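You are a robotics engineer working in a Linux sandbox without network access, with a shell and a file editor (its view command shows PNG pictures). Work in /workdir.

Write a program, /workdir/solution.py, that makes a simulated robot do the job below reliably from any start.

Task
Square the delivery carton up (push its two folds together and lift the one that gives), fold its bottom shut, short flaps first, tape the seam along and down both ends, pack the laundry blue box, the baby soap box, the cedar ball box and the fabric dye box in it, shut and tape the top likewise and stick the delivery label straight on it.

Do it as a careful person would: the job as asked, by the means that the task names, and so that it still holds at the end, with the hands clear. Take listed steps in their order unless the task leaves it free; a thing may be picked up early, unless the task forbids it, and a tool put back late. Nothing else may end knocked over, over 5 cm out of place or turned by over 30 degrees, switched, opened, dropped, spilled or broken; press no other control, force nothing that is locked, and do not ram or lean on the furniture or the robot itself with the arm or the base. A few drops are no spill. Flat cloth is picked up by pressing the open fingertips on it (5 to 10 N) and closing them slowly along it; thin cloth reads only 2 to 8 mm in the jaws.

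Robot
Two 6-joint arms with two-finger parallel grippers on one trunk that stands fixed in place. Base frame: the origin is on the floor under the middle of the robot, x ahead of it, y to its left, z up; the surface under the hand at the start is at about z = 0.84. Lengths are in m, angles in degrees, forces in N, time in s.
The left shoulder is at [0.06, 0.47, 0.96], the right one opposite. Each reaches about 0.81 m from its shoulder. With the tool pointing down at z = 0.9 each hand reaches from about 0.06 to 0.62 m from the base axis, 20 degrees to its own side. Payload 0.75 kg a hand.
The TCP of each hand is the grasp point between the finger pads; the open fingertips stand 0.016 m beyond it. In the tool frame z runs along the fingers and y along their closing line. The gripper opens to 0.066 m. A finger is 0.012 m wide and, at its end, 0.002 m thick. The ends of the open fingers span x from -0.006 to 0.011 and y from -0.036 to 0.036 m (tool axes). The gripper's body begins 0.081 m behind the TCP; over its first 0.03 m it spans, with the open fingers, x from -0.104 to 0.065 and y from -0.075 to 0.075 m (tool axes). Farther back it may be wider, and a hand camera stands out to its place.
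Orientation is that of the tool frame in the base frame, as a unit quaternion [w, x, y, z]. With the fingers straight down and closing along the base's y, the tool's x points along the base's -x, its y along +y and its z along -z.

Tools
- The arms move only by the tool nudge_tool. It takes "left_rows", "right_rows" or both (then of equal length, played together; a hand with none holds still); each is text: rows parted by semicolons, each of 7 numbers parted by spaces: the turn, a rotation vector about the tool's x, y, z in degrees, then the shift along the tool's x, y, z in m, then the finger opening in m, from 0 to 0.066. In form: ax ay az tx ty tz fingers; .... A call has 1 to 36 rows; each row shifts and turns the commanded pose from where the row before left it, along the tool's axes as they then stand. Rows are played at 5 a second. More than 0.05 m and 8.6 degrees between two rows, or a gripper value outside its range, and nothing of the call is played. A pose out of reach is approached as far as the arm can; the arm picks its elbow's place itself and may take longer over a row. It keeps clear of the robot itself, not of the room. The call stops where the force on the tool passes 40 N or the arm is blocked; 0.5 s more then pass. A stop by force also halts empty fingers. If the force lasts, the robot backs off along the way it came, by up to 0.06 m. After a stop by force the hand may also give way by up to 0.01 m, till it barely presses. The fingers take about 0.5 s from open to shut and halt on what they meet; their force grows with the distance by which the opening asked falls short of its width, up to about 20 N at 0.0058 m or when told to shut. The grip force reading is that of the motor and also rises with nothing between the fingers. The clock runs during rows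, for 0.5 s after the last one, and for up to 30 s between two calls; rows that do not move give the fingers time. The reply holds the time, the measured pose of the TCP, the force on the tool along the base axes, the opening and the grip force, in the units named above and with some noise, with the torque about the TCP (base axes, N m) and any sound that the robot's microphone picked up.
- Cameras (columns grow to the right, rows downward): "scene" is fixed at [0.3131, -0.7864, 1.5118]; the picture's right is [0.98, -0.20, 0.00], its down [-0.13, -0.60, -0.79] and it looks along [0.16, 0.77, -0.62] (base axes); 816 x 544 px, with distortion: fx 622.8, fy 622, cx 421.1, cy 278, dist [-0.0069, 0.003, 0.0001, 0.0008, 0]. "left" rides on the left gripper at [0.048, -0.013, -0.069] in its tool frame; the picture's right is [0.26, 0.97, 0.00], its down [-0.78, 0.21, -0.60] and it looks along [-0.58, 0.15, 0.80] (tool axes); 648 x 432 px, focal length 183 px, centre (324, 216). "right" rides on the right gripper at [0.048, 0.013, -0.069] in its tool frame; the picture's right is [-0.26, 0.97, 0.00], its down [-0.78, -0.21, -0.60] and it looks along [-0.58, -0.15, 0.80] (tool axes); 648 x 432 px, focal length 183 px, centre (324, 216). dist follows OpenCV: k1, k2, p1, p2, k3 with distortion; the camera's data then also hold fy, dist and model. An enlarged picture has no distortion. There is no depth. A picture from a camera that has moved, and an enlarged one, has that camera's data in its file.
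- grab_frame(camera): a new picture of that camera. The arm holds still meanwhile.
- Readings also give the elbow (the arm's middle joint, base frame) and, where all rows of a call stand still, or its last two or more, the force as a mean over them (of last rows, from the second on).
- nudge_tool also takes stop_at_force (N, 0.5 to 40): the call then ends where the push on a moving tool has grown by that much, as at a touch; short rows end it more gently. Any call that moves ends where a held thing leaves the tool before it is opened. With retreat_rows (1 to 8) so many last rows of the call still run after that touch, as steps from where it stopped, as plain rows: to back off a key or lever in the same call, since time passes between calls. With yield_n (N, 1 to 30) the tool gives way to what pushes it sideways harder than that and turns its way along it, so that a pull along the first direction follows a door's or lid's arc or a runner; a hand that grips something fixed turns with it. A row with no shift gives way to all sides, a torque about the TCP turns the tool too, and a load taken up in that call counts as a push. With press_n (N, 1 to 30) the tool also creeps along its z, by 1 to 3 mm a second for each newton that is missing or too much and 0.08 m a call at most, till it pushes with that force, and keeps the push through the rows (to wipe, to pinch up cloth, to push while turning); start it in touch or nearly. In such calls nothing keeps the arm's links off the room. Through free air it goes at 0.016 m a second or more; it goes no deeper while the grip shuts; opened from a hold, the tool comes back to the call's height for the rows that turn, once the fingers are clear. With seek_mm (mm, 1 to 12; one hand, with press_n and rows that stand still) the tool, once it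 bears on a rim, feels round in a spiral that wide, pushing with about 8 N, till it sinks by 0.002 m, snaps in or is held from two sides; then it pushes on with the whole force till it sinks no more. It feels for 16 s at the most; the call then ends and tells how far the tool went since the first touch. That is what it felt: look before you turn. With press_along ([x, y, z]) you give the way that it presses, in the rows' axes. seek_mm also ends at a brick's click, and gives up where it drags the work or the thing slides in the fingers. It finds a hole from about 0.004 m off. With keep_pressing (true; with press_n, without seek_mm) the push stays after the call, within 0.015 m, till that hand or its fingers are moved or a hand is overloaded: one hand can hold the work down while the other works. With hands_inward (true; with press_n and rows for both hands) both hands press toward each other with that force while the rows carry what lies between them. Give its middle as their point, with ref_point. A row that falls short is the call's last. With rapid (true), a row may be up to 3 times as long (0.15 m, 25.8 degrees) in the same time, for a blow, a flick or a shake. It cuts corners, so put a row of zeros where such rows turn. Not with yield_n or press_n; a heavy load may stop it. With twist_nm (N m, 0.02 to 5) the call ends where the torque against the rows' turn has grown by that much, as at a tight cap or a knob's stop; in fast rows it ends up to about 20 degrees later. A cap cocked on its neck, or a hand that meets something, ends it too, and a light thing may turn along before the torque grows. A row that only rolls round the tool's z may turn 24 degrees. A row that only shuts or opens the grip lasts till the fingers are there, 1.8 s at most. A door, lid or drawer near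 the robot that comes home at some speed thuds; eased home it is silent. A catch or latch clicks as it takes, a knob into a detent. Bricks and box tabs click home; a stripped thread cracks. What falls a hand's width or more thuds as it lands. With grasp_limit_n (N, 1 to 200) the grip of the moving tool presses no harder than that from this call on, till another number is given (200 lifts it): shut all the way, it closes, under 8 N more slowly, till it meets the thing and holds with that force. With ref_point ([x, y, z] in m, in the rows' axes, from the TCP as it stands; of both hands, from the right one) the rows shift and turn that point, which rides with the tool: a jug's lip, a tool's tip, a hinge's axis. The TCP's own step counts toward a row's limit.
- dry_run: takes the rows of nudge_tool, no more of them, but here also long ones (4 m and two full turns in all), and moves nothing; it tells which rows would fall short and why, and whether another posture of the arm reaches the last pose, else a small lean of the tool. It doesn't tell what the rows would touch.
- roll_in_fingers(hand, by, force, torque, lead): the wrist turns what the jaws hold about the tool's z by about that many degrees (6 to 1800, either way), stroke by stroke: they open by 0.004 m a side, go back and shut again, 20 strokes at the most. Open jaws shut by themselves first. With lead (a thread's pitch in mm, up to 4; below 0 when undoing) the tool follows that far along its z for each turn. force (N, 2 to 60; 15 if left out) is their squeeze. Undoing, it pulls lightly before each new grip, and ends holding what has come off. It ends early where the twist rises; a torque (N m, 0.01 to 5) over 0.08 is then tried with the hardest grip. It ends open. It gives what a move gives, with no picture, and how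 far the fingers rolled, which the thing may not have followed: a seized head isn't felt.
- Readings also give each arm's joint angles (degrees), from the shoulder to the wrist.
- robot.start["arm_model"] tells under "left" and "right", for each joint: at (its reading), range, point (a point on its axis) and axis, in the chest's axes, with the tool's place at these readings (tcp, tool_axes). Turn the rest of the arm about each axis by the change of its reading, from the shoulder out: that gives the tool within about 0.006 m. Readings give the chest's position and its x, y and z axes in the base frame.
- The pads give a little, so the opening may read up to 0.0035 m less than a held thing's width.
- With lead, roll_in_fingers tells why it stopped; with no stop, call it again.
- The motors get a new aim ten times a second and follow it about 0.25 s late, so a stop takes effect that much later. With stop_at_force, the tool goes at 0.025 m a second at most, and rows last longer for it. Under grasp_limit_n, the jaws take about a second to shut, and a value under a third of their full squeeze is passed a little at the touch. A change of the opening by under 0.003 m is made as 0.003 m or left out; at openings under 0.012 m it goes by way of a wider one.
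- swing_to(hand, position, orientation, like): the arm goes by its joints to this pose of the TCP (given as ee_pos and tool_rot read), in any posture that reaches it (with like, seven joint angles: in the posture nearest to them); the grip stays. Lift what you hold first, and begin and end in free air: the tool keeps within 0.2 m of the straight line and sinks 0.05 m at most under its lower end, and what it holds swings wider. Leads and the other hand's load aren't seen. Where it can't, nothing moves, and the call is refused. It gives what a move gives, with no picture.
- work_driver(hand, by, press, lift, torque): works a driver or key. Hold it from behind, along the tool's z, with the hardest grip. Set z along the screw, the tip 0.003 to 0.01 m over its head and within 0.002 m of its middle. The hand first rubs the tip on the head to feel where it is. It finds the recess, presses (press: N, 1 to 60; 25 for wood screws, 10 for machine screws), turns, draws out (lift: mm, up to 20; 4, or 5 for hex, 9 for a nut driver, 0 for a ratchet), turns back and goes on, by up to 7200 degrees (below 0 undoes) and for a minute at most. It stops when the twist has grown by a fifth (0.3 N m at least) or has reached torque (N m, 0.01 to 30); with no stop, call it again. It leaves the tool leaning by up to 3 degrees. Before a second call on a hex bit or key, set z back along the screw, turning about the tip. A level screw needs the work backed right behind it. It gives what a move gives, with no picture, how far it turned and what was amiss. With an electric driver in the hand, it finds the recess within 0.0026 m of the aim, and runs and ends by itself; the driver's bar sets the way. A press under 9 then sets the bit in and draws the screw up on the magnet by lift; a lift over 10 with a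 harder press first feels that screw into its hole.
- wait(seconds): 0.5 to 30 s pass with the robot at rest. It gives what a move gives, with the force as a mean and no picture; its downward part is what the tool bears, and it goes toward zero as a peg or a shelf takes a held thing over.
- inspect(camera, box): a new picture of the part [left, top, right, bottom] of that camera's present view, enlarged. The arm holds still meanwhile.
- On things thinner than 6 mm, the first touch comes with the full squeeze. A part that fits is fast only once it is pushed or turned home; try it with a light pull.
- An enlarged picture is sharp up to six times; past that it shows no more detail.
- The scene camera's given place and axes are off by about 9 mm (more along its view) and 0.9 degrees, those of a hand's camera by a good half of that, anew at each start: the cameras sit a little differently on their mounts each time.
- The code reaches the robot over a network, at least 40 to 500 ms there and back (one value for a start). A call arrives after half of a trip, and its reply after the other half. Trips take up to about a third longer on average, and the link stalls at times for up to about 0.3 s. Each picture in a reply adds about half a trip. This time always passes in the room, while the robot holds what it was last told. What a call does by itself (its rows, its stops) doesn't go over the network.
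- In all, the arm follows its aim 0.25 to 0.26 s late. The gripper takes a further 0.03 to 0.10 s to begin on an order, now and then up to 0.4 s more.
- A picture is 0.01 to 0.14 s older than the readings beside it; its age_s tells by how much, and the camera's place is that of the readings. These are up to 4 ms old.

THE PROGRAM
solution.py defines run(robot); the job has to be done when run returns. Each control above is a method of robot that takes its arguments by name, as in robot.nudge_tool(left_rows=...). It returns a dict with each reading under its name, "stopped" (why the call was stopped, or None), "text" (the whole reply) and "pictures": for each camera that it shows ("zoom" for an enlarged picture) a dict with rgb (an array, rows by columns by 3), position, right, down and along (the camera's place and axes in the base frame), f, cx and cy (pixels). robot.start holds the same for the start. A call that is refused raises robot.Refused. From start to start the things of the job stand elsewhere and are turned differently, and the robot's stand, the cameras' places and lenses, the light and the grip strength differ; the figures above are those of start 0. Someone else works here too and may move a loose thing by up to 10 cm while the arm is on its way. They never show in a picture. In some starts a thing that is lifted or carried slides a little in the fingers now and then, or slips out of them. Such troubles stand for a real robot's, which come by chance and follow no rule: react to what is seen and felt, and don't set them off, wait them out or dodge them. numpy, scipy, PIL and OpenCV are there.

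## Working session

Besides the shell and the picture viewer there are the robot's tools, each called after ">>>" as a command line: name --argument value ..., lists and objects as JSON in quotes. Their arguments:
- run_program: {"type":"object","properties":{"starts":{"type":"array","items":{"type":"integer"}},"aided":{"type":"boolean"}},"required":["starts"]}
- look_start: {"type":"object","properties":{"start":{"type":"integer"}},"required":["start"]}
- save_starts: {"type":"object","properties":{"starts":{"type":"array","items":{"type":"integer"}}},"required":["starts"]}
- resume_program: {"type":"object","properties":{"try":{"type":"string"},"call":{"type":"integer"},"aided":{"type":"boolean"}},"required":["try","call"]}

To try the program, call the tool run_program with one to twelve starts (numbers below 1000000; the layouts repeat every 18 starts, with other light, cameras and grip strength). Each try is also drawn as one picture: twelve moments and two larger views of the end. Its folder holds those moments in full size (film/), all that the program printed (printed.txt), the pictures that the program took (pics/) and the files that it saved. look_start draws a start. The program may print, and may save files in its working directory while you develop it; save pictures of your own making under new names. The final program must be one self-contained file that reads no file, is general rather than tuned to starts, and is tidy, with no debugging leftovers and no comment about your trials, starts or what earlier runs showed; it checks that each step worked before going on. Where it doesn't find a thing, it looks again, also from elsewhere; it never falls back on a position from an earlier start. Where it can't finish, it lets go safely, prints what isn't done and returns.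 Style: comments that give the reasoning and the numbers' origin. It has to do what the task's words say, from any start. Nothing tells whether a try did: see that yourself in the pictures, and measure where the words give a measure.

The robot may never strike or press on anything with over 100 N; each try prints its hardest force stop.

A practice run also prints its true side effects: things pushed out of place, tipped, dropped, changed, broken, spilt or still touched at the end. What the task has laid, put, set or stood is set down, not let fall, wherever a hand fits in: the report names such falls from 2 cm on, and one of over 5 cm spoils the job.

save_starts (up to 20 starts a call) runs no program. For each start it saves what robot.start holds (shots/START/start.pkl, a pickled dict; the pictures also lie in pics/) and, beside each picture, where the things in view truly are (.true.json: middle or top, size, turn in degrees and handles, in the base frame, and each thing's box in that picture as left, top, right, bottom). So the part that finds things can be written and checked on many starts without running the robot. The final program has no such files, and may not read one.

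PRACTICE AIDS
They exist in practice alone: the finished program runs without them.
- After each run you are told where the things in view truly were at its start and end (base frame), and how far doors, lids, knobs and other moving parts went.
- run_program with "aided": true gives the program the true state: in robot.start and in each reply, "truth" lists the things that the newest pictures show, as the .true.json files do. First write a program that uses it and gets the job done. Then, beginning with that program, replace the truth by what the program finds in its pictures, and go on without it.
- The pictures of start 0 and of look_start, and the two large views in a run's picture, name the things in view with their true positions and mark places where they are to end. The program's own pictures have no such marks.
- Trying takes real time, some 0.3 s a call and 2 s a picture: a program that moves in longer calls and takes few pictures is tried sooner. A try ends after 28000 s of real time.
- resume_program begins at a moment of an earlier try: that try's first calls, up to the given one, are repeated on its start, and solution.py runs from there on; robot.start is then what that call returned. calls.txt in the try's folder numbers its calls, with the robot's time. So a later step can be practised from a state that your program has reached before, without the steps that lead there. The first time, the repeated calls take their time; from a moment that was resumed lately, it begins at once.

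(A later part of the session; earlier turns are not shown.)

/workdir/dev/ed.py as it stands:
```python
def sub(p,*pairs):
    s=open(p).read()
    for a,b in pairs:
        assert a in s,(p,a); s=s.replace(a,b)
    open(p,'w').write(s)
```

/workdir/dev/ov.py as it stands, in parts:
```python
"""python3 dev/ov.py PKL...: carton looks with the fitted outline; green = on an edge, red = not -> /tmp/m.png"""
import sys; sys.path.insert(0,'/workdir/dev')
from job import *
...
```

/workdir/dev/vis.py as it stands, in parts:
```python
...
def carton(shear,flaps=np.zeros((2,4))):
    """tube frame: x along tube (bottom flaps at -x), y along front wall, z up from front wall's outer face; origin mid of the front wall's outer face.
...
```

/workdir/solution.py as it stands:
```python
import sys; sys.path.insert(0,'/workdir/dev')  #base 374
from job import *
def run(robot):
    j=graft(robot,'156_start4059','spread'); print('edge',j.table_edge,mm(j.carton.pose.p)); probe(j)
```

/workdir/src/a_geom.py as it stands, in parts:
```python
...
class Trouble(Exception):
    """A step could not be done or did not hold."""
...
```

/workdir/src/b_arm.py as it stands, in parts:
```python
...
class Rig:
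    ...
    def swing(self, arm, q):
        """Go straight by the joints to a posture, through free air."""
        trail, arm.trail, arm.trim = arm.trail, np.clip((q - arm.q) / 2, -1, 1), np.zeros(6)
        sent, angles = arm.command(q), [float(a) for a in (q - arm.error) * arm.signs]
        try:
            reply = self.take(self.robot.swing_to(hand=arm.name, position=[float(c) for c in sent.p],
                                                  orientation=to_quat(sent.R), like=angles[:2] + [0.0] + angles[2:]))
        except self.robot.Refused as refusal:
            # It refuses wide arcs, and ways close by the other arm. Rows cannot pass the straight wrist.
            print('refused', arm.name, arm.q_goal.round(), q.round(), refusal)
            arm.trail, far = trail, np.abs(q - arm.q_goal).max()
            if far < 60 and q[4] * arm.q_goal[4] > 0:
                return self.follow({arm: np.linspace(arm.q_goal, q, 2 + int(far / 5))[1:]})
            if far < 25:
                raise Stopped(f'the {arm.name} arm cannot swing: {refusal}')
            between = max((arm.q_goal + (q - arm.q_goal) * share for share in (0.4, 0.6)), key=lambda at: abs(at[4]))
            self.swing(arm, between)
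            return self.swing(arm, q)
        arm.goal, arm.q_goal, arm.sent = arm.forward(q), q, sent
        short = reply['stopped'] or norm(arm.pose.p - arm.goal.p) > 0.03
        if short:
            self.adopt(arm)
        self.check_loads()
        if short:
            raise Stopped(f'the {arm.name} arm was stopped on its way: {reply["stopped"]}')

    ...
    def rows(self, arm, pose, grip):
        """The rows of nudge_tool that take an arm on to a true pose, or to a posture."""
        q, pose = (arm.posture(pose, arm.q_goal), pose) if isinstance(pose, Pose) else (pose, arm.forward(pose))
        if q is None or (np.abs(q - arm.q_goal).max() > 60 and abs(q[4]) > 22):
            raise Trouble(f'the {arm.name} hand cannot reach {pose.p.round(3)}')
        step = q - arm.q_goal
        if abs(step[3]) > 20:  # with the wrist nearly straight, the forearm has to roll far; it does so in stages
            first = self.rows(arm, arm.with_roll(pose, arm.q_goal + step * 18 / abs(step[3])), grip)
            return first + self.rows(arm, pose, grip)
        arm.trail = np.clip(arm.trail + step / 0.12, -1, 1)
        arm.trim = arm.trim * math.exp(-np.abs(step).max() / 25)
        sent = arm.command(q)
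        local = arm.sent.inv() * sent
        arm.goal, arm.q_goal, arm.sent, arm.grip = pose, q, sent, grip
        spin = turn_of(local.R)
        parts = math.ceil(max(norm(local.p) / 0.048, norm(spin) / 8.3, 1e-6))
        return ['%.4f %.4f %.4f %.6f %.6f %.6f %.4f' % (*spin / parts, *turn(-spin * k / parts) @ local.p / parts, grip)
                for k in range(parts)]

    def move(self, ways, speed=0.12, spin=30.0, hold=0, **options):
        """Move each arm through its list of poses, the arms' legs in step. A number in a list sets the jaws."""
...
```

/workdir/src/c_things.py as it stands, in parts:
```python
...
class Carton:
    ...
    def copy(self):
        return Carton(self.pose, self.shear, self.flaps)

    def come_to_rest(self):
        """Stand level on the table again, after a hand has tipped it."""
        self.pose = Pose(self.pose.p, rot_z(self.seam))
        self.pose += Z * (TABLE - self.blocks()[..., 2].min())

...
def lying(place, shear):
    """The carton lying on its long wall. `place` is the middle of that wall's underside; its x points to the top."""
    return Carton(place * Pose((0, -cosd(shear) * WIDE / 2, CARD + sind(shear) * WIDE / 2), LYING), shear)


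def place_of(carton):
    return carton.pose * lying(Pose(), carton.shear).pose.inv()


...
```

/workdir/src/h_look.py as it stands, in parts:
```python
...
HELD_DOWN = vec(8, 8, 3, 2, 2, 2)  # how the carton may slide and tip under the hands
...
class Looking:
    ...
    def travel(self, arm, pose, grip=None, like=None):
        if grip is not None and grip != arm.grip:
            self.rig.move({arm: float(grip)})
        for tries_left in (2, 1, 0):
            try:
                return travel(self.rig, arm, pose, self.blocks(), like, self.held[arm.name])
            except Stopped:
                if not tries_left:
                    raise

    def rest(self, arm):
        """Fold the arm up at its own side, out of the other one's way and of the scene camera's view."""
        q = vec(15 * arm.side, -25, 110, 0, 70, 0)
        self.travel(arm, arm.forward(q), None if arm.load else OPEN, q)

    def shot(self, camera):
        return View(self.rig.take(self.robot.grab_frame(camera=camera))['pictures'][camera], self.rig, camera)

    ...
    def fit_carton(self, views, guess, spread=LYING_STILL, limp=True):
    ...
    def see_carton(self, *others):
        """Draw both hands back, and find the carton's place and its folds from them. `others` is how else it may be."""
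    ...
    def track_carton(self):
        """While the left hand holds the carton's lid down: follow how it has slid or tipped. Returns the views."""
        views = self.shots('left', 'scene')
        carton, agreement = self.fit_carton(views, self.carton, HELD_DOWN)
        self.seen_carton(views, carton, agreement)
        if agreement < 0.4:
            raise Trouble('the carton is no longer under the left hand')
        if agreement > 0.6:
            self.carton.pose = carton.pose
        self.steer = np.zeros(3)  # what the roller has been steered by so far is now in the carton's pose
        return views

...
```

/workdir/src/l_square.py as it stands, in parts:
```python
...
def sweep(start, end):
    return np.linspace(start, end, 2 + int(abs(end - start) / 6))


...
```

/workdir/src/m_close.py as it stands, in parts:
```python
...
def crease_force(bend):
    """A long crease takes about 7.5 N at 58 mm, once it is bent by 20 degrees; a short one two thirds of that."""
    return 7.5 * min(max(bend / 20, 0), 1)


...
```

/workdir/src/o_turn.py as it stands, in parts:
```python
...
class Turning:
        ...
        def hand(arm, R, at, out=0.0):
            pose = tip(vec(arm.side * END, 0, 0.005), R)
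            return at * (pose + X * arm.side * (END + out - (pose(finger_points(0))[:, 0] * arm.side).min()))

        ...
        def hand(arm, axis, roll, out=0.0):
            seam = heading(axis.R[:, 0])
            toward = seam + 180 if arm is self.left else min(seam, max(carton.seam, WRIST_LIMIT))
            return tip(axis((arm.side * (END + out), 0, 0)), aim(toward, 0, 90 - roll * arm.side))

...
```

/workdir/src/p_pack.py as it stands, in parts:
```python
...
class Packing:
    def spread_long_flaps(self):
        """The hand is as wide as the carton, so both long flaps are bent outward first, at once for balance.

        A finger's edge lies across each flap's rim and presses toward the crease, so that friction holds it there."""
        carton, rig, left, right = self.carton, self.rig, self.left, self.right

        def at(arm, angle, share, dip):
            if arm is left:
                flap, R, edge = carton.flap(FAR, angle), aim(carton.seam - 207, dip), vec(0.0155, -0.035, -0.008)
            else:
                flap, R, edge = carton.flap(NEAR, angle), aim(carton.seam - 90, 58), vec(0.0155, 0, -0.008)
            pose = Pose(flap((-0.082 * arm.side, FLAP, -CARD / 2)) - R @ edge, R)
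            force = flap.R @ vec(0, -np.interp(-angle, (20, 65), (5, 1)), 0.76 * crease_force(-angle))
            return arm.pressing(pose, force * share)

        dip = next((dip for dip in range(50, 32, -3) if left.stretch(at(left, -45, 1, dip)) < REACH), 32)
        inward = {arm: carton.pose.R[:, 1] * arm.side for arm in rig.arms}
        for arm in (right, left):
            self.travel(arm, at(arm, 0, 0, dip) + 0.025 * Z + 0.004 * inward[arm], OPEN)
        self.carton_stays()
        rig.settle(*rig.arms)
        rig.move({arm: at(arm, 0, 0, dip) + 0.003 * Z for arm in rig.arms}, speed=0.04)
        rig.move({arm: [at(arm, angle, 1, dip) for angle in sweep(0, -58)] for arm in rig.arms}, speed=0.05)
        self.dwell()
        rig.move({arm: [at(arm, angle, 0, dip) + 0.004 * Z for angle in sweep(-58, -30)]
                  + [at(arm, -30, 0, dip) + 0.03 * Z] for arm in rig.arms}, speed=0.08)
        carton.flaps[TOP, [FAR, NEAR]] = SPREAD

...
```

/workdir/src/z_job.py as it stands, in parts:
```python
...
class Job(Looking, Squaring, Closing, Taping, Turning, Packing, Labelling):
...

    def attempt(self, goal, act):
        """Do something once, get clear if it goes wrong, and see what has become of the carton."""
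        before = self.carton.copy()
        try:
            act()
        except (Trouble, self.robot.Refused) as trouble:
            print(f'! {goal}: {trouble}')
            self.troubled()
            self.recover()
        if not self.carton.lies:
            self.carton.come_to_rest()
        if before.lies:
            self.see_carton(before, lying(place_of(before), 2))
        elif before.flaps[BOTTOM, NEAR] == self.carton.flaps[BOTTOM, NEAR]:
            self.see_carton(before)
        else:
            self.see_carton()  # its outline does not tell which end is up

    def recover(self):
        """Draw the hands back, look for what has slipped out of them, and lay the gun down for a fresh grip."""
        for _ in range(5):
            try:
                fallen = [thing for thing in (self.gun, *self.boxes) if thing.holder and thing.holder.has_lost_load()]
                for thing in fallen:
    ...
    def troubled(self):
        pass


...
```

View /tmp/m.png

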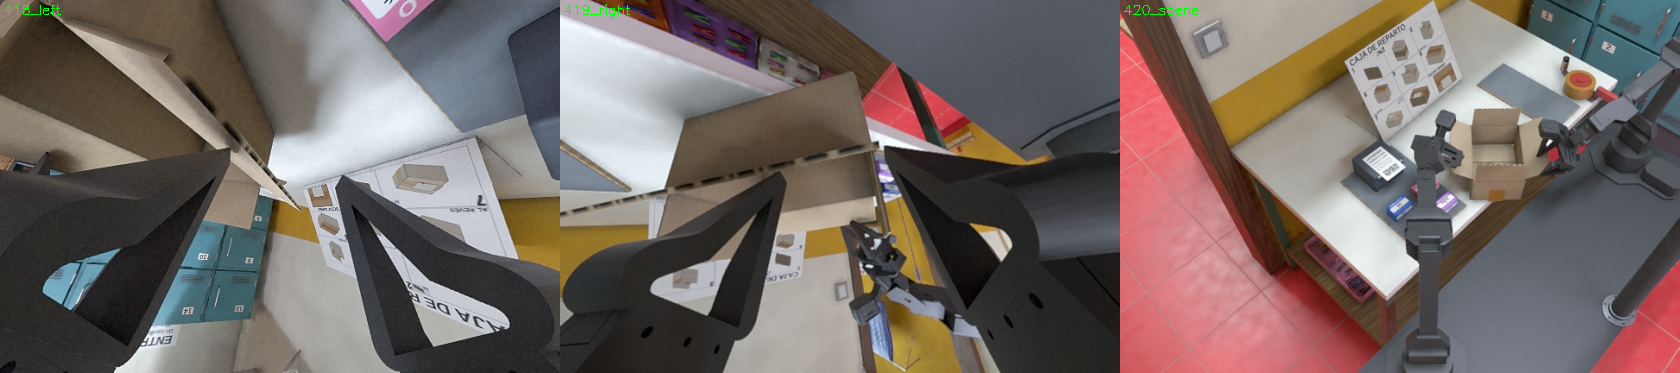

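```bash
cd /workdir; sed -n 318,352p runs/155_start4054/calls.txt | sed 's/nudge_tool/n/; s/grab_frame/g/; s/swing_to/s/; s/ s / /' | tr '\n' ';'; echo; ls runs/155_start4054/pics | grep png | tail -16 | sed 's/.png//' | paste -sd' '; sed -n 215,364p src/b_arm.py
```

```text
318 489.3 n;319 490.4 n;320 491.7 n;321 493.6 n;322 501.4 n;323 503.3 n;324 506.0 n;325 507.3 n;326 508.3 n;327 509.2 n;328 511.1 n;329 512.0 n;330 513.9 n;331 515.3 n;332 518.1 s;333 518.2 g;334 520.2 n;335 523.4 s;336 523.5 g;337 525.5 s;338 525.7 g;339 527.7 n;340 528.5 n;341 529.4 n;342 530.9 n;343 531.7 n;344 533.8 n;345 536.4 n;346 539.0 s;347 540.4 s;348 540.5 g;349 540.8 g;350 541.0 g;351 543.3 s;352 545.0 n;
331_scene 332_left 333_right 334_scene 336_right 342_left 343_right 344_scene 364_left 367_right 369_right 380_left 381_left 382_scene 392_right 400_right
                angles = reply[arm.name + '_joint angles']
                arm.read = vec(*angles[:2], *angles[3:]) * arm.signs
                arm.told = Pose(reply[arm.name + '_ee_pos'], from_quat(reply[arm.name + '_tool_rot']))
                arm.force = vec(*reply.get(arm.name + '_mean force', reply[arm.name + '_contact_force']))
                arm.opening = reply[arm.name + '_opening']
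            arm.q = arm.read + arm.error
            arm.pose = arm.forward(arm.q) + (arm.told.p - arm.forward(arm.read, arm.drawn).p)
        return reply

    def adopt(self, arm):
        """After a stop the command is not known; it is taken to be the one that holds the arm where it is."""
        arm.trail, arm.trim = np.zeros(6), np.zeros(6)
        arm.goal, arm.q_goal, arm.sent = arm.pose, arm.q, arm.command(arm.q)

    def swing(self, arm, q):
        """Go straight by the joints to a posture, through free air."""
        trail, arm.trail, arm.trim = arm.trail, np.clip((q - arm.q) / 2, -1, 1), np.zeros(6)
        sent, angles = arm.command(q), [float(a) for a in (q - arm.error) * arm.signs]
        try:
            reply = self.take(self.robot.swing_to(hand=arm.name, position=[float(c) for c in sent.p],
                                                  orientation=to_quat(sent.R), like=angles[:2] + [0.0] + angles[2:]))
        except self.robot.Refused as refusal:
            # It refuses wide arcs, and ways close by the other arm. Rows cannot pass the straight wrist.
            print('refused', arm.name, arm.q_goal.round(), q.round(), refusal)
            arm.trail, far = trail, np.abs(q - arm.q_goal).max()
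            if far < 60 and q[4] * arm.q_goal[4] > 0:
                return self.follow({arm: np.linspace(arm.q_goal, q, 2 + int(far / 5))[1:]})
            if far < 25:
                raise Stopped(f'the {arm.name} arm cannot swing: {refusal}')
            between = max((arm.q_goal + (q - arm.q_goal) * share for share in (0.4, 0.6)), key=lambda at: abs(at[4]))
            self.swing(arm, between)
            return self.swing(arm, q)
        arm.goal, arm.q_goal, arm.sent = arm.forward(q), q, sent
        short = reply['stopped'] or norm(arm.pose.p - arm.goal.p) > 0.03
        if short:
            self.adopt(arm)
        self.check_loads()
        if short:
            raise Stopped(f'the {arm.name} arm was stopped on its way: {reply["stopped"]}')

    def check_loads(self):
        for arm in self.arms:
            if arm.has_lost_load():
                raise Lost(f'what the {arm.name} hand held has slipped out')

    def rows(self, arm, pose, grip):
        """The rows of nudge_tool that take an arm on to a true pose, or to a posture."""
        q, pose = (arm.posture(pose, arm.q_goal), pose) if isinstance(pose, Pose) else (pose, arm.forward(pose))
        if q is None or (np.abs(q - arm.q_goal).max() > 60 and abs(q[4]) > 22):
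            raise Trouble(f'the {arm.name} hand cannot reach {pose.p.round(3)}')
        step = q - arm.q_goal
        if abs(step[3]) > 20:  # with the wrist nearly straight, the forearm has to roll far; it does so in stages
            first = self.rows(arm, arm.with_roll(pose, arm.q_goal + step * 18 / abs(step[3])), grip)
            return first + self.rows(arm, pose, grip)
        arm.trail = np.clip(arm.trail + step / 0.12, -1, 1)
        arm.trim = arm.trim * math.exp(-np.abs(step).max() / 25)
        sent = arm.command(q)
        local = arm.sent.inv() * sent
        arm.goal, arm.q_goal, arm.sent, arm.grip = pose, q, sent, grip
        spin = turn_of(local.R)
        parts = math.ceil(max(norm(local.p) / 0.048, norm(spin) / 8.3, 1e-6))
        return ['%.4f %.4f %.4f %.6f %.6f %.6f %.4f' % (*spin / parts, *turn(-spin * k / parts) @ local.p / parts, grip)
                for k in range(parts)]

    def move(self, ways, speed=0.12, spin=30.0, hold=0, **options):
        """Move each arm through its list of poses, the arms' legs in step. A number in a list sets the jaws."""
        ways = {arm: way if isinstance(way, list) else [way] for arm, way in ways.items()}
        state = {arm: (arm.goal, arm.grip) for arm in ways}
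        paths = {arm: [] for arm in ways}
        for leg in range(max(map(len, ways.values()))):
            ends, count = {}, 1
            for arm, way in ways.items():
                item = way[min(leg, len(way) - 1)]
                pose, grip = state[arm]
                ends[arm] = (item if isinstance(item, tuple) else (item, grip) if isinstance(item, Pose)
                             else (pose, item))
                step = pose.inv() * ends[arm][0]
                count = max(count, math.ceil(5 * max(norm(step.p) / speed, norm(turn_of(step.R)) / spin) - 1e-6),
                            3 if ends[arm][1] != grip else 1)
            for arm in ways:
                paths[arm] += [(state[arm][0].toward(ends[arm][0], k / count), ends[arm][1])
                               for k in range(1, count + 1)]
            state = ends
        steps = [{arm: paths[arm][k] for arm in ways} for k in range(len(paths[next(iter(ways))]))]
        steps += steps[-1:] * hold
        for _ in range(4):
            done, stop = self.play(steps, options)
            if not stop:
                return
            # A flap that slides off a finger is also told as a held thing leaving; that is no reason to end.
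            if 'left the tool' not in stop:
                break
            steps = steps[done:]
        raise Stopped(f'a move was stopped: {stop}')

    def follow(self, ways, **options):
        """Play postures, one a row: for ways on which a wrist goes straight, where poses would be ambiguous."""
        stop = self.play([{arm: (q, arm.grip) for arm, q in zip(ways, postures)} for postures in zip(*ways.values())],
                         options)[1]
        if stop:
            raise Stopped(f'a move was stopped: {stop}')

    def play(self, steps, options):
        """Send the steps, 36 rows a call. Returns how many were done, and why the rest was not."""
        arms = list(steps[0])
        saved = [dict(vars(arm)) for arm in arms]
        rows, owner = {arm: [] for arm in arms}, []
        try:
            for index, step in enumerate(steps):
                some = {arm: self.rows(arm, *step[arm]) for arm in arms}
                count = max(map(len, some.values()))
                owner += [index] * count
                for arm in arms:
                    rows[arm] += some[arm] + ['0 0 0 0 0 0 %.4f' % arm.grip] * (count - len(some[arm]))
        except Trouble:
            for arm, state in zip(arms, saved):
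                vars(arm).update(state)
            raise
        for first in range(0, len(owner), 36):
            text = {arm.name + '_rows': '; '.join(rows[arm][first:first + 36]) for arm in arms}
            reply = self.take(self.robot.nudge_tool(**text, **options))
            for sound in self.heard:
                self.heard[sound] += len(re.findall(rf'\b{sound}\b', reply['text']))
            short = re.search(r'hand out of reach.*', reply['text'])
            stop = reply['stopped'] or short and short[0]
            if stop:
                row = re.search(r'row (\d+)', stop)
                done = owner[min(first + (int(row[1]) - 1 if row else 0), len(owner) - 1)]
                for arm in arms:
                    self.adopt(arm)
                    arm.grip = steps[done][arm][1]
                break
        else:
            done, stop = len(steps), None
        self.check_loads()
        return done, stop

    def settle(self, *arms, within=0.0012, tries=3):
        """In free air: take out what the readings still lack of the goal."""
        for _ in range(tries):
            off = [arm for arm in arms if norm(arm.goal.p - arm.pose.p) > within]
            if not off:
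                return
            for arm in off:
                lack = arm.q_goal - arm.q
                lack = np.where(np.abs(lack) > 0.07, np.clip(lack, -2, 2), 0)
                onward = lack * arm.trail > 0.5 * np.abs(lack)
                arm.trim = arm.trim + np.where(onward, lack, 0)
                arm.trail = np.where(lack != 0, np.sign(lack), arm.trail)
            self.move({arm: arm.goal for arm in off})
```

```bash
cd /workdir; grep -n "def sweep" -A4 src/*.py | grep -v sweep_for | head -8; cat > /tmp/e.py <<'EOF'
import sys; sys.path.insert(0,'/workdir/dev')
from ed import sub
sub('src/h_look.py',
("""        if grip is not None and grip != arm.grip:
            self.rig.move({arm: float(grip)})
        for tries_left in (2, 1, 0):
            try:
""","""        for tries_left in (2, 1, 0):
            try:
                if grip is not None and grip != arm.grip:
                    self.rig.move({arm: float(grip)})
"""),
("q = vec(15 * arm.side, -25, 110, 0, 70, 0)","q = vec(18 * arm.side, -45, 140, 0, 50, 0)"),
("""        if agreement < 0.4:
            raise Trouble('the carton is no longer under the left hand')""",
"""        if agreement < 0.4 and self.fit_carton(views[:1], self.carton, HELD_DOWN)[1] < 0.6:  # that hand sees best
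            raise Trouble('the carton is no longer under the left hand')"""))
sub('src/z_job.py',
("""    def attempt(self, goal, act):
        \"\"\"Do something once, get clear if it goes wrong, and see what has become of the carton.\"\"\"
        before = self.carton.copy()
        try:
            act()
        except (Trouble, self.robot.Refused) as trouble:
            print(f'! {goal}: {trouble}')
            self.troubled()
            self.recover()
        if not self.carton.lies:
            self.carton.come_to_rest()
        if before.lies:
            self.see_carton(before, lying(place_of(before), 2))
        elif before.flaps[BOTTOM, NEAR] == self.carton.flaps[BOTTOM, NEAR]:
            self.see_carton(before)
        else:
            self.see_carton()  # its outline does not tell which end is up
""","""    def attempt(self, goal, act):
        \"\"\"Do something once, and see what has become of the carton.\"\"\"
        before = self.carton.copy()
        self.goes_through(goal, act)
        if not self.carton.lies:
            self.carton.come_to_rest()
        others = [before, lying(place_of(before), 2)] if before.lies else [before]
        if before.flaps[BOTTOM, NEAR] != self.carton.flaps[BOTTOM, NEAR]:
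            others = []  # it has been turned over, and its outline does not tell which end is up
        if not self.goes_through('look at the carton', lambda: self.see_carton(*others)):
            self.see_carton(*others)

    def goes_through(self, goal, act):
        \"\"\"Do something, and get clear if it goes wrong. Tells whether it ran to its end.\"\"\"
        try:
            act()
            return True
        except (Trouble, self.robot.Refused) as trouble:
            print(f'! {goal}: {trouble}')
            self.troubled()
            self.recover()
            return False
"""))
sub('src/p_pack.py',
("""        carton, rig, left, right = self.carton, self.rig, self.left, self.right

        def at(arm, angle, share, dip):
            if arm is left:
""","""        carton, rig, left, right = self.carton, self.rig, self.left, self.right
        # After a first try they no longer stand upright. Each has to give by 12 degrees at least to bear its hand.
        rests = {arm: carton.flaps[TOP, wall] * (carton.flaps[TOP, wall] < -6) for arm, wall in zip(rig.arms, (FAR, NEAR))}
        ends = {arm: min(-58, rests[arm] - 12) for arm in rig.arms}

        def at(arm, angle, share, dip):
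            if arm is left:
"""),
("0.76 * crease_force(-angle))","0.76 * crease_force(rests[arm] - angle))"),
("at(arm, 0, 0, dip) + 0.025 * Z + 0.004 * inward[arm]","at(arm, rests[arm], 0, dip) + 0.025 * Z + 0.004 * inward[arm]"),
("at(arm, 0, 0, dip) + 0.003 * Z","at(arm, rests[arm], 0, dip) + 0.003 * Z"),
("""        rig.move({arm: [at(arm, angle, 1, dip) for angle in sweep(0, -58)] for arm in rig.arms}, speed=0.05)
""","""        rig.move({arm: [at(arm, angle, 1, dip) for angle in np.linspace(rests[arm], ends[arm], len(sweep(0, -58)))]
                  for arm in rig.arms}, speed=0.05)
"""))
EOF
python3 /tmp/e.py; grep -n "BOTTOM\] *=\|flaps\[BOTTOM.*\] = \|Carton(" src/[l-z]*.py | cut -c1-170
```

```text
src/e_see.py-201-    """For each turn, the motion on the table that brings the blocks' outline best onto their colour; best first."""
src/e_see.py-202-    middle = blocks.mean((0, 1))
src/e_see.py-203-    line = np.arange(-round(reach / step), round(reach / step) + 1) * step
src/e_see.py-204-    shifts = np.array([(x, y, 0) for x in line for y in line])
--
src/l_square.py:8:def sweep(start, end):
src/l_square.py-9-    return np.linspace(start, end, 2 + int(abs(end - start) / 6))
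src/l_square.py-10-
src/l_square.py:102:        self.carton = Carton(goal, 90)
src/l_square.py:103:        rig.move({right: [pose + Z * max(0, TABLE + 0.03 - Carton(pose * grip.inv(), 90).blocks()[..., 2].min())
src/o_turn.py:49:        unturned = Carton(self.carton.pose + Z * (HINGE[0] + FLAP - LID), 90, [[0] * 4, [90] * 4])
src/o_turn.py:85:        self.carton = Carton(Pose(vec(*place.p[:2], TABLE + LID), place.R), 90, [[90] * 4, [0] * 4])
```

```bash
cd /workdir && ls && ls src dev && wc -l src/*.py && cat dev/build.py && cat dev/lint.py
```

```text
dev
pics
runs
shots
solution.py
src
start0
dev:
__pycache__
aid.py
build.py
cal1.py
cal2.py
cal3.py
cal4.py
cal5.py
cal6.py
cal7.py
casts.py
chk.py
drv.py
dry.py
ed.py
exp_lip.py
expo.py
fast.py
gh.py
h.py
job.py
kin.py
lat.py
lib.py
lid.py
lint.py
mc.py
mc2.py
mc3.py
mont.py
obs.pkl
ov.py
p.sh
rec.py
rect.py
search1.py
search2.py
search3.py
show.py
state
sum.py
sysid.py
t1.py
tapes.py
td.py
tints.py
tp.py
tr.py
tv.py
two.py
tx.py
vis.py

src:
HEAD.txt
__pycache__
a_geom.py
b_arm.py
c_things.py
d_ways.py
e_see.py
f_calibrate.py
h_look.py
l_square.py
m_close.py
n_tape.py
o_turn.py
p_pack.py
q_label.py
z_job.py
   176 src/a_geom.py
   364 src/b_arm.py
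   124 src/c_things.py
    80 src/d_ways.py
   224 src/e_see.py
    96 src/f_calibrate.py
   330 src/h_look.py
   108 src/l_square.py
   164 src/m_close.py
   368 src/n_tape.py
    93 src/o_turn.py
   319 src/p_pack.py
    78 src/q_label.py
   172 src/z_job.py
  2696 total
"""python3 dev/build.py: src/*.py without the dev hooks -> solution.py"""
import glob,re,subprocess
text=open('/workdir/src/HEAD.txt').read()
for f in sorted(glob.glob('/workdir/src/*.py')):
    t=re.sub(r'\Afrom \w+ import \*\n','\n\n',open(f).read()); text+=t
text=re.sub(r"\n    def (seen|seen_carton|troubled)\(self.*\n        pass\n",'',text)
text=re.sub(r"^ +(self\.(note|log|seen|seen_carton|troubled)\(|print\(f?'(refused|calibrated|tape'|packed|label skew|! \{goal\}: not yet)).*\n",'',text,flags=re.M)
text=text.replace("'! ","'")
open('/workdir/solution.py','w').write(text)
compile(text,'solution.py','exec')
print(len(text.splitlines()),'lines;',sum(len(l)>120 for l in text.splitlines()),'over 120'); print(*re.findall(r'.*print\(.*',text),sep='\n')
import ast,re,collections,builtins
t=open('/workdir/solution.py').read(); T=ast.parse(t)
loads=collections.Counter(); 
for n in ast.walk(T):
    if isinstance(n,ast.Name) and isinstance(n.ctx,ast.Load): loads[n.id]+=1
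    if isinstance(n,ast.Attribute) and isinstance(n.ctx,ast.Load): loads[n.attr]+=1
for n in ast.walk(T):
    if isinstance(n,(ast.FunctionDef,ast.ClassDef)) and not loads[n.name] and not n.name.startswith('__') and n.name!='run': print('unused def',n.name)
    if isinstance(n,ast.Attribute) and isinstance(n.ctx,ast.Store) and not loads[n.attr]: print('unused attr',n.attr,n.lineno)
    if isinstance(n,(ast.Import,ast.ImportFrom)):
        for a in n.names:
            if not loads[a.asname or a.name]: print('unused import',a.name)
glob=set(dir(builtins))
for n in T.body:
    for m in ([n] if isinstance(n,(ast.FunctionDef,ast.ClassDef)) else ast.walk(n)):
        if isinstance(m,(ast.FunctionDef,ast.ClassDef)): glob.add(m.name)
        if isinstance(m,ast.alias): glob.add(m.asname or m.name)
        if isinstance(m,ast.Name) and isinstance(m.ctx,ast.Store):
            glob.add(m.id)
            if not loads[m.id] and m.id!='_': print('unused global',m.id)
funcs=[f for n in T.body for f in ([n] if isinstance(n,ast.FunctionDef) else n.body if isinstance(n,ast.ClassDef) else []) if isinstance(f,ast.FunctionDef)]
for f in funcs:
    st={m.id for m in ast.walk(f) if isinstance(m,ast.Name) and isinstance(m.ctx,ast.Store)}|{m.arg for m in ast.walk(f) if isinstance(m,ast.arg)}|{m.name for m in ast.walk(f) if isinstance(m,(ast.FunctionDef,ast.ExceptHandler)) and m.name and m is not f}
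    ld={m.id for m in ast.walk(f) if isinstance(m,ast.Name) and isinstance(m.ctx,ast.Load)}
    if st-ld-{'_','self'}: print(f.name,'unused',st-ld-{'_','self'})
    if ld-st-glob: print(f.name,'UNDEFINED',ld-st-glob)
    # defaults that no caller overrides are not checked
defs={f.name for f in funcs}|{m.attr for m in ast.walk(T) if isinstance(m,ast.Attribute) and isinstance(m.ctx,ast.Store)}
for m in ast.walk(T):
    if isinstance(m,ast.Attribute) and isinstance(m.value,ast.Name) and m.value.id=='self' and m.attr not in defs and m.attr not in('name','colours','holder'): print('self.?',m.attr,m.lineno)
```

```bash
cd /workdir && cat src/p_pack.py
```

```text
from o_turn import *
# ---------------------------------------------------------------- packing

SPREAD = -39  # where the long flaps rest after spreading
LEAN = 22  # the right hand holds a box leaning this far along it, so that its camera block fits in the carton
BOX_GRIP = 10  # N; both hands squeeze a box at once, and together no harder than one can
CRAMPED = 0.003  # with a smaller gap, the errors of sight and of the arm may bring the hand against a neighbour
PLAY = 0.014  # for a pinch the jaws open only this much wider than the box
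FLOOR = 2 * CARD - LID


def right_grip(box):
    """The right tool in a box's axes: deep and near the middle, so that it keeps the box if that slides a little."""
    return tip(vec(0.009, 0, box.size[2] / 2 - 0.021), aim(180, 90 - LEAN))


def pushed(box, point, shift, wall):
    """The poses of a box while a fingertip that does not slip takes a point of it along.

    It rubs at its four corners, so the farther the push misses its middle, the more it turns. Where it meets the
    wall, it swings about the fingertip."""
    poses, outline, steps = [box.pose], edge_points(box.parts, 0.008), math.ceil(norm(shift) / 0.008)
    for _ in range(steps):
        lever, at = poses[-1].R @ point, poses[-1](point)
        spin = np.degrees(np.cross(lever, shift / steps) / (lever @ lever + norm(box.size[:2] / 2) ** 2))
        swung = [poses[-1].turned(spin + more * Z, at) + shift / steps for more in sorted(range(-16, 17, 2), key=abs)]
        poses.append(next((pose for pose in swung if distances(pose(outline), wall).min() > 0), swung[0]))
    return poses


def pinches(box, place):
    """The tool's poses with its fingertips astride the top of a box, at an end or in the middle."""
    return [place * Pose(R=rot_z(flip)) * tip(vec(x, 0, box.size[2] / 2 - 0.013), rot_x(bank) @ aim(skew, dip, roll))
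            for flip, x, skew, roll, dip, bank in itertools.product(
                (0, 180), (0.012 - box.size[0] / 2, 0), (0, 14, -14), (180, 0), (55, 67, 35, 80), (0, 12, -12))]


def poke(point, toward, R):
    """The tool's pose with its shut fingers, tip or flank, against a point of a box's upper edge and 10 mm deeper."""
    fingers = finger_points(0, 5) @ R.T
    low = fingers[fingers[:, 2] < fingers[:, 2].min() + 0.01]
    return Pose(point - vec(*low[(low @ toward).argmax(), :2], low[:, 2].max()), R)


class Packing:
    def spread_long_flaps(self):
        """The hand is as wide as the carton, so both long flaps are bent outward first, at once for balance.

        A finger's edge lies across each flap's rim and presses toward the crease, so that friction holds it there."""
        carton, rig, left, right = self.carton, self.rig, self.left, self.right
        # After a first try they no longer stand upright. Each has to give by 12 degrees at least to bear its hand.
        rests = {arm: carton.flaps[TOP, wall] * (carton.flaps[TOP, wall] < -6) for arm, wall in zip(rig.arms, (FAR, NEAR))}
        ends = {arm: min(-58, rests[arm] - 12) for arm in rig.arms}

        def at(arm, angle, share, dip):
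            if arm is left:
                flap, R, edge = carton.flap(FAR, angle), aim(carton.seam - 207, dip), vec(0.0155, -0.035, -0.008)
            else:
                flap, R, edge = carton.flap(NEAR, angle), aim(carton.seam - 90, 58), vec(0.0155, 0, -0.008)
            pose = Pose(flap((-0.082 * arm.side, FLAP, -CARD / 2)) - R @ edge, R)
            force = flap.R @ vec(0, -np.interp(-angle, (20, 65), (5, 1)), 0.76 * crease_force(rests[arm] - angle))
            return arm.pressing(pose, force * share)

        dip = next((dip for dip in range(50, 32, -3) if left.stretch(at(left, -45, 1, dip)) < REACH), 32)
        inward = {arm: carton.pose.R[:, 1] * arm.side for arm in rig.arms}
        for arm in (right, left):
            self.travel(arm, at(arm, rests[arm], 0, dip) + 0.025 * Z + 0.004 * inward[arm], OPEN)
        self.carton_stays()
        rig.settle(*rig.arms)
        rig.move({arm: at(arm, rests[arm], 0, dip) + 0.003 * Z for arm in rig.arms}, speed=0.04)
        rig.move({arm: [at(arm, angle, 1, dip) for angle in np.linspace(rests[arm], ends[arm], len(sweep(0, -58)))]
                  for arm in rig.arms}, speed=0.05)
        self.dwell()
        rig.move({arm: [at(arm, angle, 0, dip) + 0.004 * Z for angle in sweep(-58, -30)]
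                  + [at(arm, -30, 0, dip) + 0.03 * Z] for arm in rig.arms}, speed=0.08)
        carton.flaps[TOP, [FAR, NEAR]] = SPREAD

    def is_spread(self):
        return self.carton.flaps[TOP, [FAR, NEAR]].max() < SPREAD + 11

    def neighbours(self, box, below=0.006):
        """What stands round a box. The label counts as thick, or it would slip between the points of the hand."""
        label = block((0, 0, 0.003 - below / 2), (*LABEL[:2] + 0.003, 0.006 + below))
        return np.concatenate([self.blocks(without=box), [self.label.pose(label)]])

    def box_grip(self, box, place):
        """How the left hand takes the box from a place: by its rear half, with the camera block trailing.

        Returns the gap that this leaves, the box's pose with its rear toward the hand, the tool's, and the posture."""
        # The hand goes straight down and up, so all that is under the label's free end is out of bounds too.
        left, others, options = self.left, self.neighbours(box, FEEDER[2]), []
        overhead = distances(place(edge_points(box.parts)) + 0.05 * Z, others).min()
        for flip, dip, skew, bank in itertools.product((0, 180), (50, 45, 55), (0, 8, -8, 16, -16), (0, 8, -8)):
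            frame = place * Pose(R=rot_z(flip))
            pose = tip(frame((-0.014, 0, box.size[2] / 2 - 0.021)), frame.R @ rot_x(bank) @ aim(skew, dip, 180))
            way = [pose + z * Z for z in (0.07, 0.045, 0.02, 0)]
            for course in left.courses(way)[:1]:
                gap = min(overhead, *(gap_to(left, q, others, opening=OPEN) for q in course))
                options.append((1000 * min(gap, 0.01) - abs(skew) / 6 - abs(bank) / 3 - abs(dip - 50) / 6
                                - 500 * max(0, max(map(left.stretch, way)) - REACH), gap, frame, pose, course[0]))
        return max(options, key=lambda option: option[0])[1:] if options else (-1, place, None, None)

    def nudges(self, box):
        """Small moves of a box: the hand's shift, its opening, its possible first poses, and the box's poses."""
        place, starts, wall = box.pose, pinches(box, box.pose), self.feeder.blocks()
        for far, angle in itertools.product((0.03, 0.06), range(0, 360, 45)):
            shift = place.R @ rot_z(angle) @ X * far
            yield shift, box.size[1] + PLAY, starts, [place + shift * share for share in np.linspace(0, 1, 7)]
        for side, off in itertools.product(range(0, 360, 90), (0, 0.35, -0.35, 0.7, -0.7)):
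            inward, point = place.R @ rot_z(side) @ X, rot_z(side) @ vec(-1, off, 1) * box.size / 2
            ways = [aim(heading(inward) + swerve, dip, roll) for swerve, dip, roll in itertools.product(
                sorted(range(-165, 181, 15), key=abs), (50, 42, 33), (180, 0))]
            # Fingers that reach over the box hook its edge, if they go down behind it steeply enough.
            starts = [poke(place(point) - 0.006 * inward, inward, R) for R in ways if R[:, 2] @ (inward - 0.9 * Z) > 0]
            for far in (0.025, 0.05, 0.08, 0.11, 0.14):
                yield (far + 0.008) * inward, 0.0, starts, pushed(box, point * (1, 1, 0), far * inward, wall)

    def roomiest(self, starts, shift, opening, others):
        """Of some first poses for a nudge, the one that leaves room enough, or most: that gap, itself, its posture."""
        left, best = self.left, (-1, None, None)
        for pose in starts:
            way = [pose.ahead(-back) + shift * share for back, share in (
                (0.03, 0), (0.03, 1), (0.015, 0), (0.015, 1), (0, 0), (0, 0.33), (0, 0.67), (0, 1))]
            for course in left.courses(way)[:1] if max(map(left.stretch, way)) < REACH else ():
                if all(gap_to(left, q, others, opening=opening) > best[0] for q in course[::-1]):
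                    best = min(gap_to(left, q, others, opening=opening) for q in course), pose, course[0]
            if best[0] > CRAMPED:
                break
        return best

    def best_nudge(self, box):
        """The nudge that frees a hemmed-in box; else one after which it can be pinched; else the farthest out."""
        others, outline, options = self.neighbours(box), edge_points(box.parts, 0.01), []
        outline = outline[outline[:, 2] > 0]

        def overhang(place):
            return sum(point[0] < self.table_edge + 0.02 or self.support(point) != self.support(box.pose.p)
                       for point in place(box.parts[0] * 0.4))

        for shift, opening, starts, places in self.nudges(box):
            gaps = [distances(place(outline), others).min() for place in places]
            if min(gaps) < min(gaps[0], 0) or overhang(places[-1]) > overhang(box.pose):
                continue
            gap, pose, like = self.roomiest(starts, shift, opening, others)
            if gap > 0:
                room, place, *_ = self.box_grip(box, places[-1])
                if room > CRAMPED:
                    merit = min(room, 0.008) - 0.02 * norm(shift) + 0.002 * bool(opening)
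                else:
                    pinch = self.roomiest(pinches(box, place), 0 * X, box.size[1] + PLAY, others)[0]
                    out = distances(place([(-box.size[0] / 2, 0, 0.03)]), others).min()
                    merit = out / 10 - (0.01 if pinch > CRAMPED else 1)
                options.append((merit + 5 * min(gap, CRAMPED), shift, opening, pose, like, places[-1]))
        return max(options, key=lambda option: option[0])[1:] if options else None

    def nudge_box(self, box, shift, opening, pose, like, place):
        rig, left = self.rig, self.left
        self.travel(left, pose.ahead(-0.03), opening, like)
        rig.move({left: pose.ahead(-0.018)}, speed=0.06)
        rig.settle(left)
        rig.move({left: pose}, speed=0.04)
        if opening:
            rig.move({left: 0.0}, hold=5, grasp_limit_n=BOX_GRIP)
        rig.move({left: [pose + shift, opening, pose.ahead(-0.03) + shift]}, speed=0.04)
        box.pose = place

    def pick_box(self, box):
        """A box that someone has moved may stand too near its neighbours for the grip; it is first slid clear."""
        rig, left = self.rig, self.left
        for tries_left in range(6)[::-1]:
            gap, box.pose, pose, like = self.box_grip(box, box.pose)
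            nudge = gap < CRAMPED and tries_left > 1 and self.best_nudge(box)
            if nudge:
                self.nudge_box(box, *nudge)
            elif gap < -0.003:
                raise Trouble(f'the hand does not fit round the {box.name}')
            elif self.reach_for_box(box, pose, like):
                self.grip_box(left, box)
                return rig.move({left: left.goal + 0.07 * Z}, speed=0.08)
            self.find_box(box)
        raise Trouble(f'the {box.name} does not stay where it was seen')

    def reach_for_box(self, box, pose, like):
        """Bring the open jaws round a box. Tells whether it was still there, as seen twice on the way down."""
        rig, left, grip = self.rig, self.left, box.pose.inv() * pose
        self.travel(left, pose + 0.07 * Z, OPEN, like)
        if not self.stays(box, left):
            return False
        pose = box.pose * grip
        rig.move({left: pose + 0.03 * Z}, speed=0.1)
        rig.settle(left)
        there = self.stays(box, left, 0.006)
        rig.move({left: pose + 0.07 * Z * (not there)}, speed=0.05)
        return there

    def grip_box(self, arm, box):
        self.rig.move({arm: 0.0}, hold=5, grasp_limit_n=BOX_GRIP)
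        if abs(arm.opening - box.size[1]) > 0.008:
            self.rig.move({arm: OPEN})
            raise Trouble(f'the {box.name} is not between the jaws')
        if box.holder:
            self.let_go(box)
        self.carry(arm, box, 0.06)

    def find_box(self, box):
        """Look for a box that has been moved, or has fallen and may have rolled onto another side."""
        views, near = [self.shot('left')], box.pose.p  # only a near view tells surely on which side it lies
        for swerve, enough in ((0, 0.8), (35, 0.7), (-35, 0.6)):
            views = views[-1:] + [self.watch(self.left, vec(*near[:2], TABLE), 0.3, swerve, 60)]
            views.insert(0, self.shot('scene'))
            near = spot(views, box.colours, box.pose.p[:2] - 0.2, box.pose.p[:2] + 0.2, TABLE + 0.03, 0.04)
            tries = [Thing(box.name, box.colours, size) for size in (box.size, box.size[[0, 2, 1]])]
            before, box.pose = box.pose, None
            # A box's top is mostly white print, so its colour may be strongest at an end.
            scores = [self.search(it, views, Pose(vec(*near[:2], self.support(near) + it.size[2] / 2)), 0.05,
                                  range(0, 180, 15), enough) for it in tries]
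            box.pose = before
            if max(scores):
                vars(box).update(vars(tries[int(scores[1] > scores[0] + 0.05)]))
                return
        raise Trouble(f'the {box.name} was not found')

    def handing_place(self, box):
        """Where both hands reach the box: as near the open carton's middle as can be, in case it falls."""
        carton, blocks = self.carton, self.blocks()

        def reaches(arm, way):
            return max(map(arm.stretch, way)) < REACH and any(gap_to(arm, course[0], blocks) > 0.025
                                                              for course in arm.courses(way))

        for along, across, pitch, toward in itertools.product(
                np.arange(0.03, 0.2, 0.015), (0.015, 0.04), (-10, 0, 12, 25, 40), (-85, -78, -95, -65)):
            height = HINGE[1] + FLAP + 0.05 + box.size[0] / 2 * sind(abs(pitch))
            place = Pose(carton.pose((along, across, height)), rot_z(toward) @ rot_y(pitch))
            take = place * right_grip(box)
            if reaches(self.left, [place * box.in_hand.inv()]) and reaches(self.right, [take, take.ahead(-0.06)]):
                return place
        self.put_box_back(box)

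    def put_box_back(self, box):
        self.set_down(box, box.pose, OPEN)
        raise Trouble(f'the {box.name} did not sit well in the left hand')

    def hand_over(self, box):
        """Only the right arm reaches down into the carton, so it takes the box from the left hand."""
        rig, left, right = self.rig, self.left, self.right
        for _ in range(3):
            place, before = self.handing_place(box), box.in_hand
            self.travel(left, place * before.inv())
            rig.settle(left)
            self.travel(right, (place * right_grip(box)).ahead(-0.06), OPEN, like=vec(60, 0, 90, 0, 90, 10))
            if self.see_held(box, self.shots('left', 'right')) and norm(turn_of(before.R.T @ box.in_hand.R)) < 12:
                break
            self.see_held(box, [self.watch(right, place.p, 0.25, 20, 20), *self.shots('left', 'scene')])
        else:
            self.put_box_back(box)
        take = left.pose * box.in_hand * right_grip(box)
        rig.move({right: take.ahead(-0.035)}, speed=0.06)
        rig.settle(right)
        rig.move({right: take}, speed=0.04)
        self.grip_box(right, box)
        rig.move({left: [OPEN, left.goal - box.pose.R[:, 0] * 0.05, left.goal - box.pose.R[:, 0] * 0.13 + 0.03 * Z]})

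    def stow(self, box, end, side):
        """Set the box down in a quarter of the carton. The hand leans toward the middle both ways."""
        carton, rig, right = self.carton, self.rig, self.right

        def at(x, y, height):
            """However the box has swung in the jaws, the hand keeps its lean; the lowest corner is at that height."""
            R = rot_x(18 * side) @ rot_z(90 + 90 * end) @ right_grip(box).R
            corners = box.in_hand(box.parts[0]) @ R.T
            foot = vec(*corners.mean(0)[:2], corners[:, 2].min())
            return carton.pose * Pose(vec(x * end, y * side, FLOOR + height) - foot, R)

        self.travel(right, at(0.04, 0.02, 0.1), like=vec(40, 0, 90, 0, 90, -13 + 90 * end))
        self.carton_stays()
        self.see_held(box, self.shots('right', 'left'))
        way = [at(0.04, 0.02, 0.1), at(0.046, 0.027, 0.05)]
        rig.move({right: way[1]}, speed=0.08)
        rig.settle(right)
        # If the arm is held back, the box stands on one that has fallen in; there is room for that under the lid.
        for y, height in ((0.031, 0.025), (0.034, 0.006)):
            rig.move({right: at(0.046, y, height)}, speed=0.04)
            if right.pose.p[2] > right.goal.p[2] + 0.007:
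                rig.move({right: right.pose - 0.002 * Z}, speed=0.04)
                break
        self.let_go(box)
        rig.move({right: float(box.size[1] + 0.008)}, hold=2)
        rig.move({right: way[::-1]}, speed=0.08)

    def pack(self, box, end, side):
        if not box.holder:
            self.pick_box(box)
        if box.holder is self.left:
            self.hand_over(box)
        self.stow(box, end, side)
        self.account_for(box)

    def account_for(self, box):
        """After a box has left the hands: it is in the carton, and needs no place any more, or else on the table."""
        for arm in self.rig.arms:
            self.rig.move({arm: OPEN}, grasp_limit_n=200)
        if self.is_packed(box):
            box.pose = None
        else:
            self.find_box(box)

    def is_packed(self, box):
        """Whether a fifth of a box's top, by its colour, shows within the carton from above."""
        carton = self.carton
        points = carton.pose([(x, y, FLOOR + 0.03) for x in np.arange(-0.1, 0.101, 0.005)
                              for y in np.arange(-0.065, 0.066, 0.005)])
        for swerve in (None, 0, 40):
            view = self.shot('right') if swerve is None else self.watch(self.right, carton.pose.p, 0.26, swerve, 78)
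            shown = view.shows(points, box.colours, carton.blocks())
            print('packed', box.name, (shown > 0.5).sum() * 0.005 ** 2 / (box.size[0] * box.size[1]))
            if (shown > 0.5).sum() * 0.005 ** 2 > box.size[0] * box.size[1] / 5:
                return True
        return False
```

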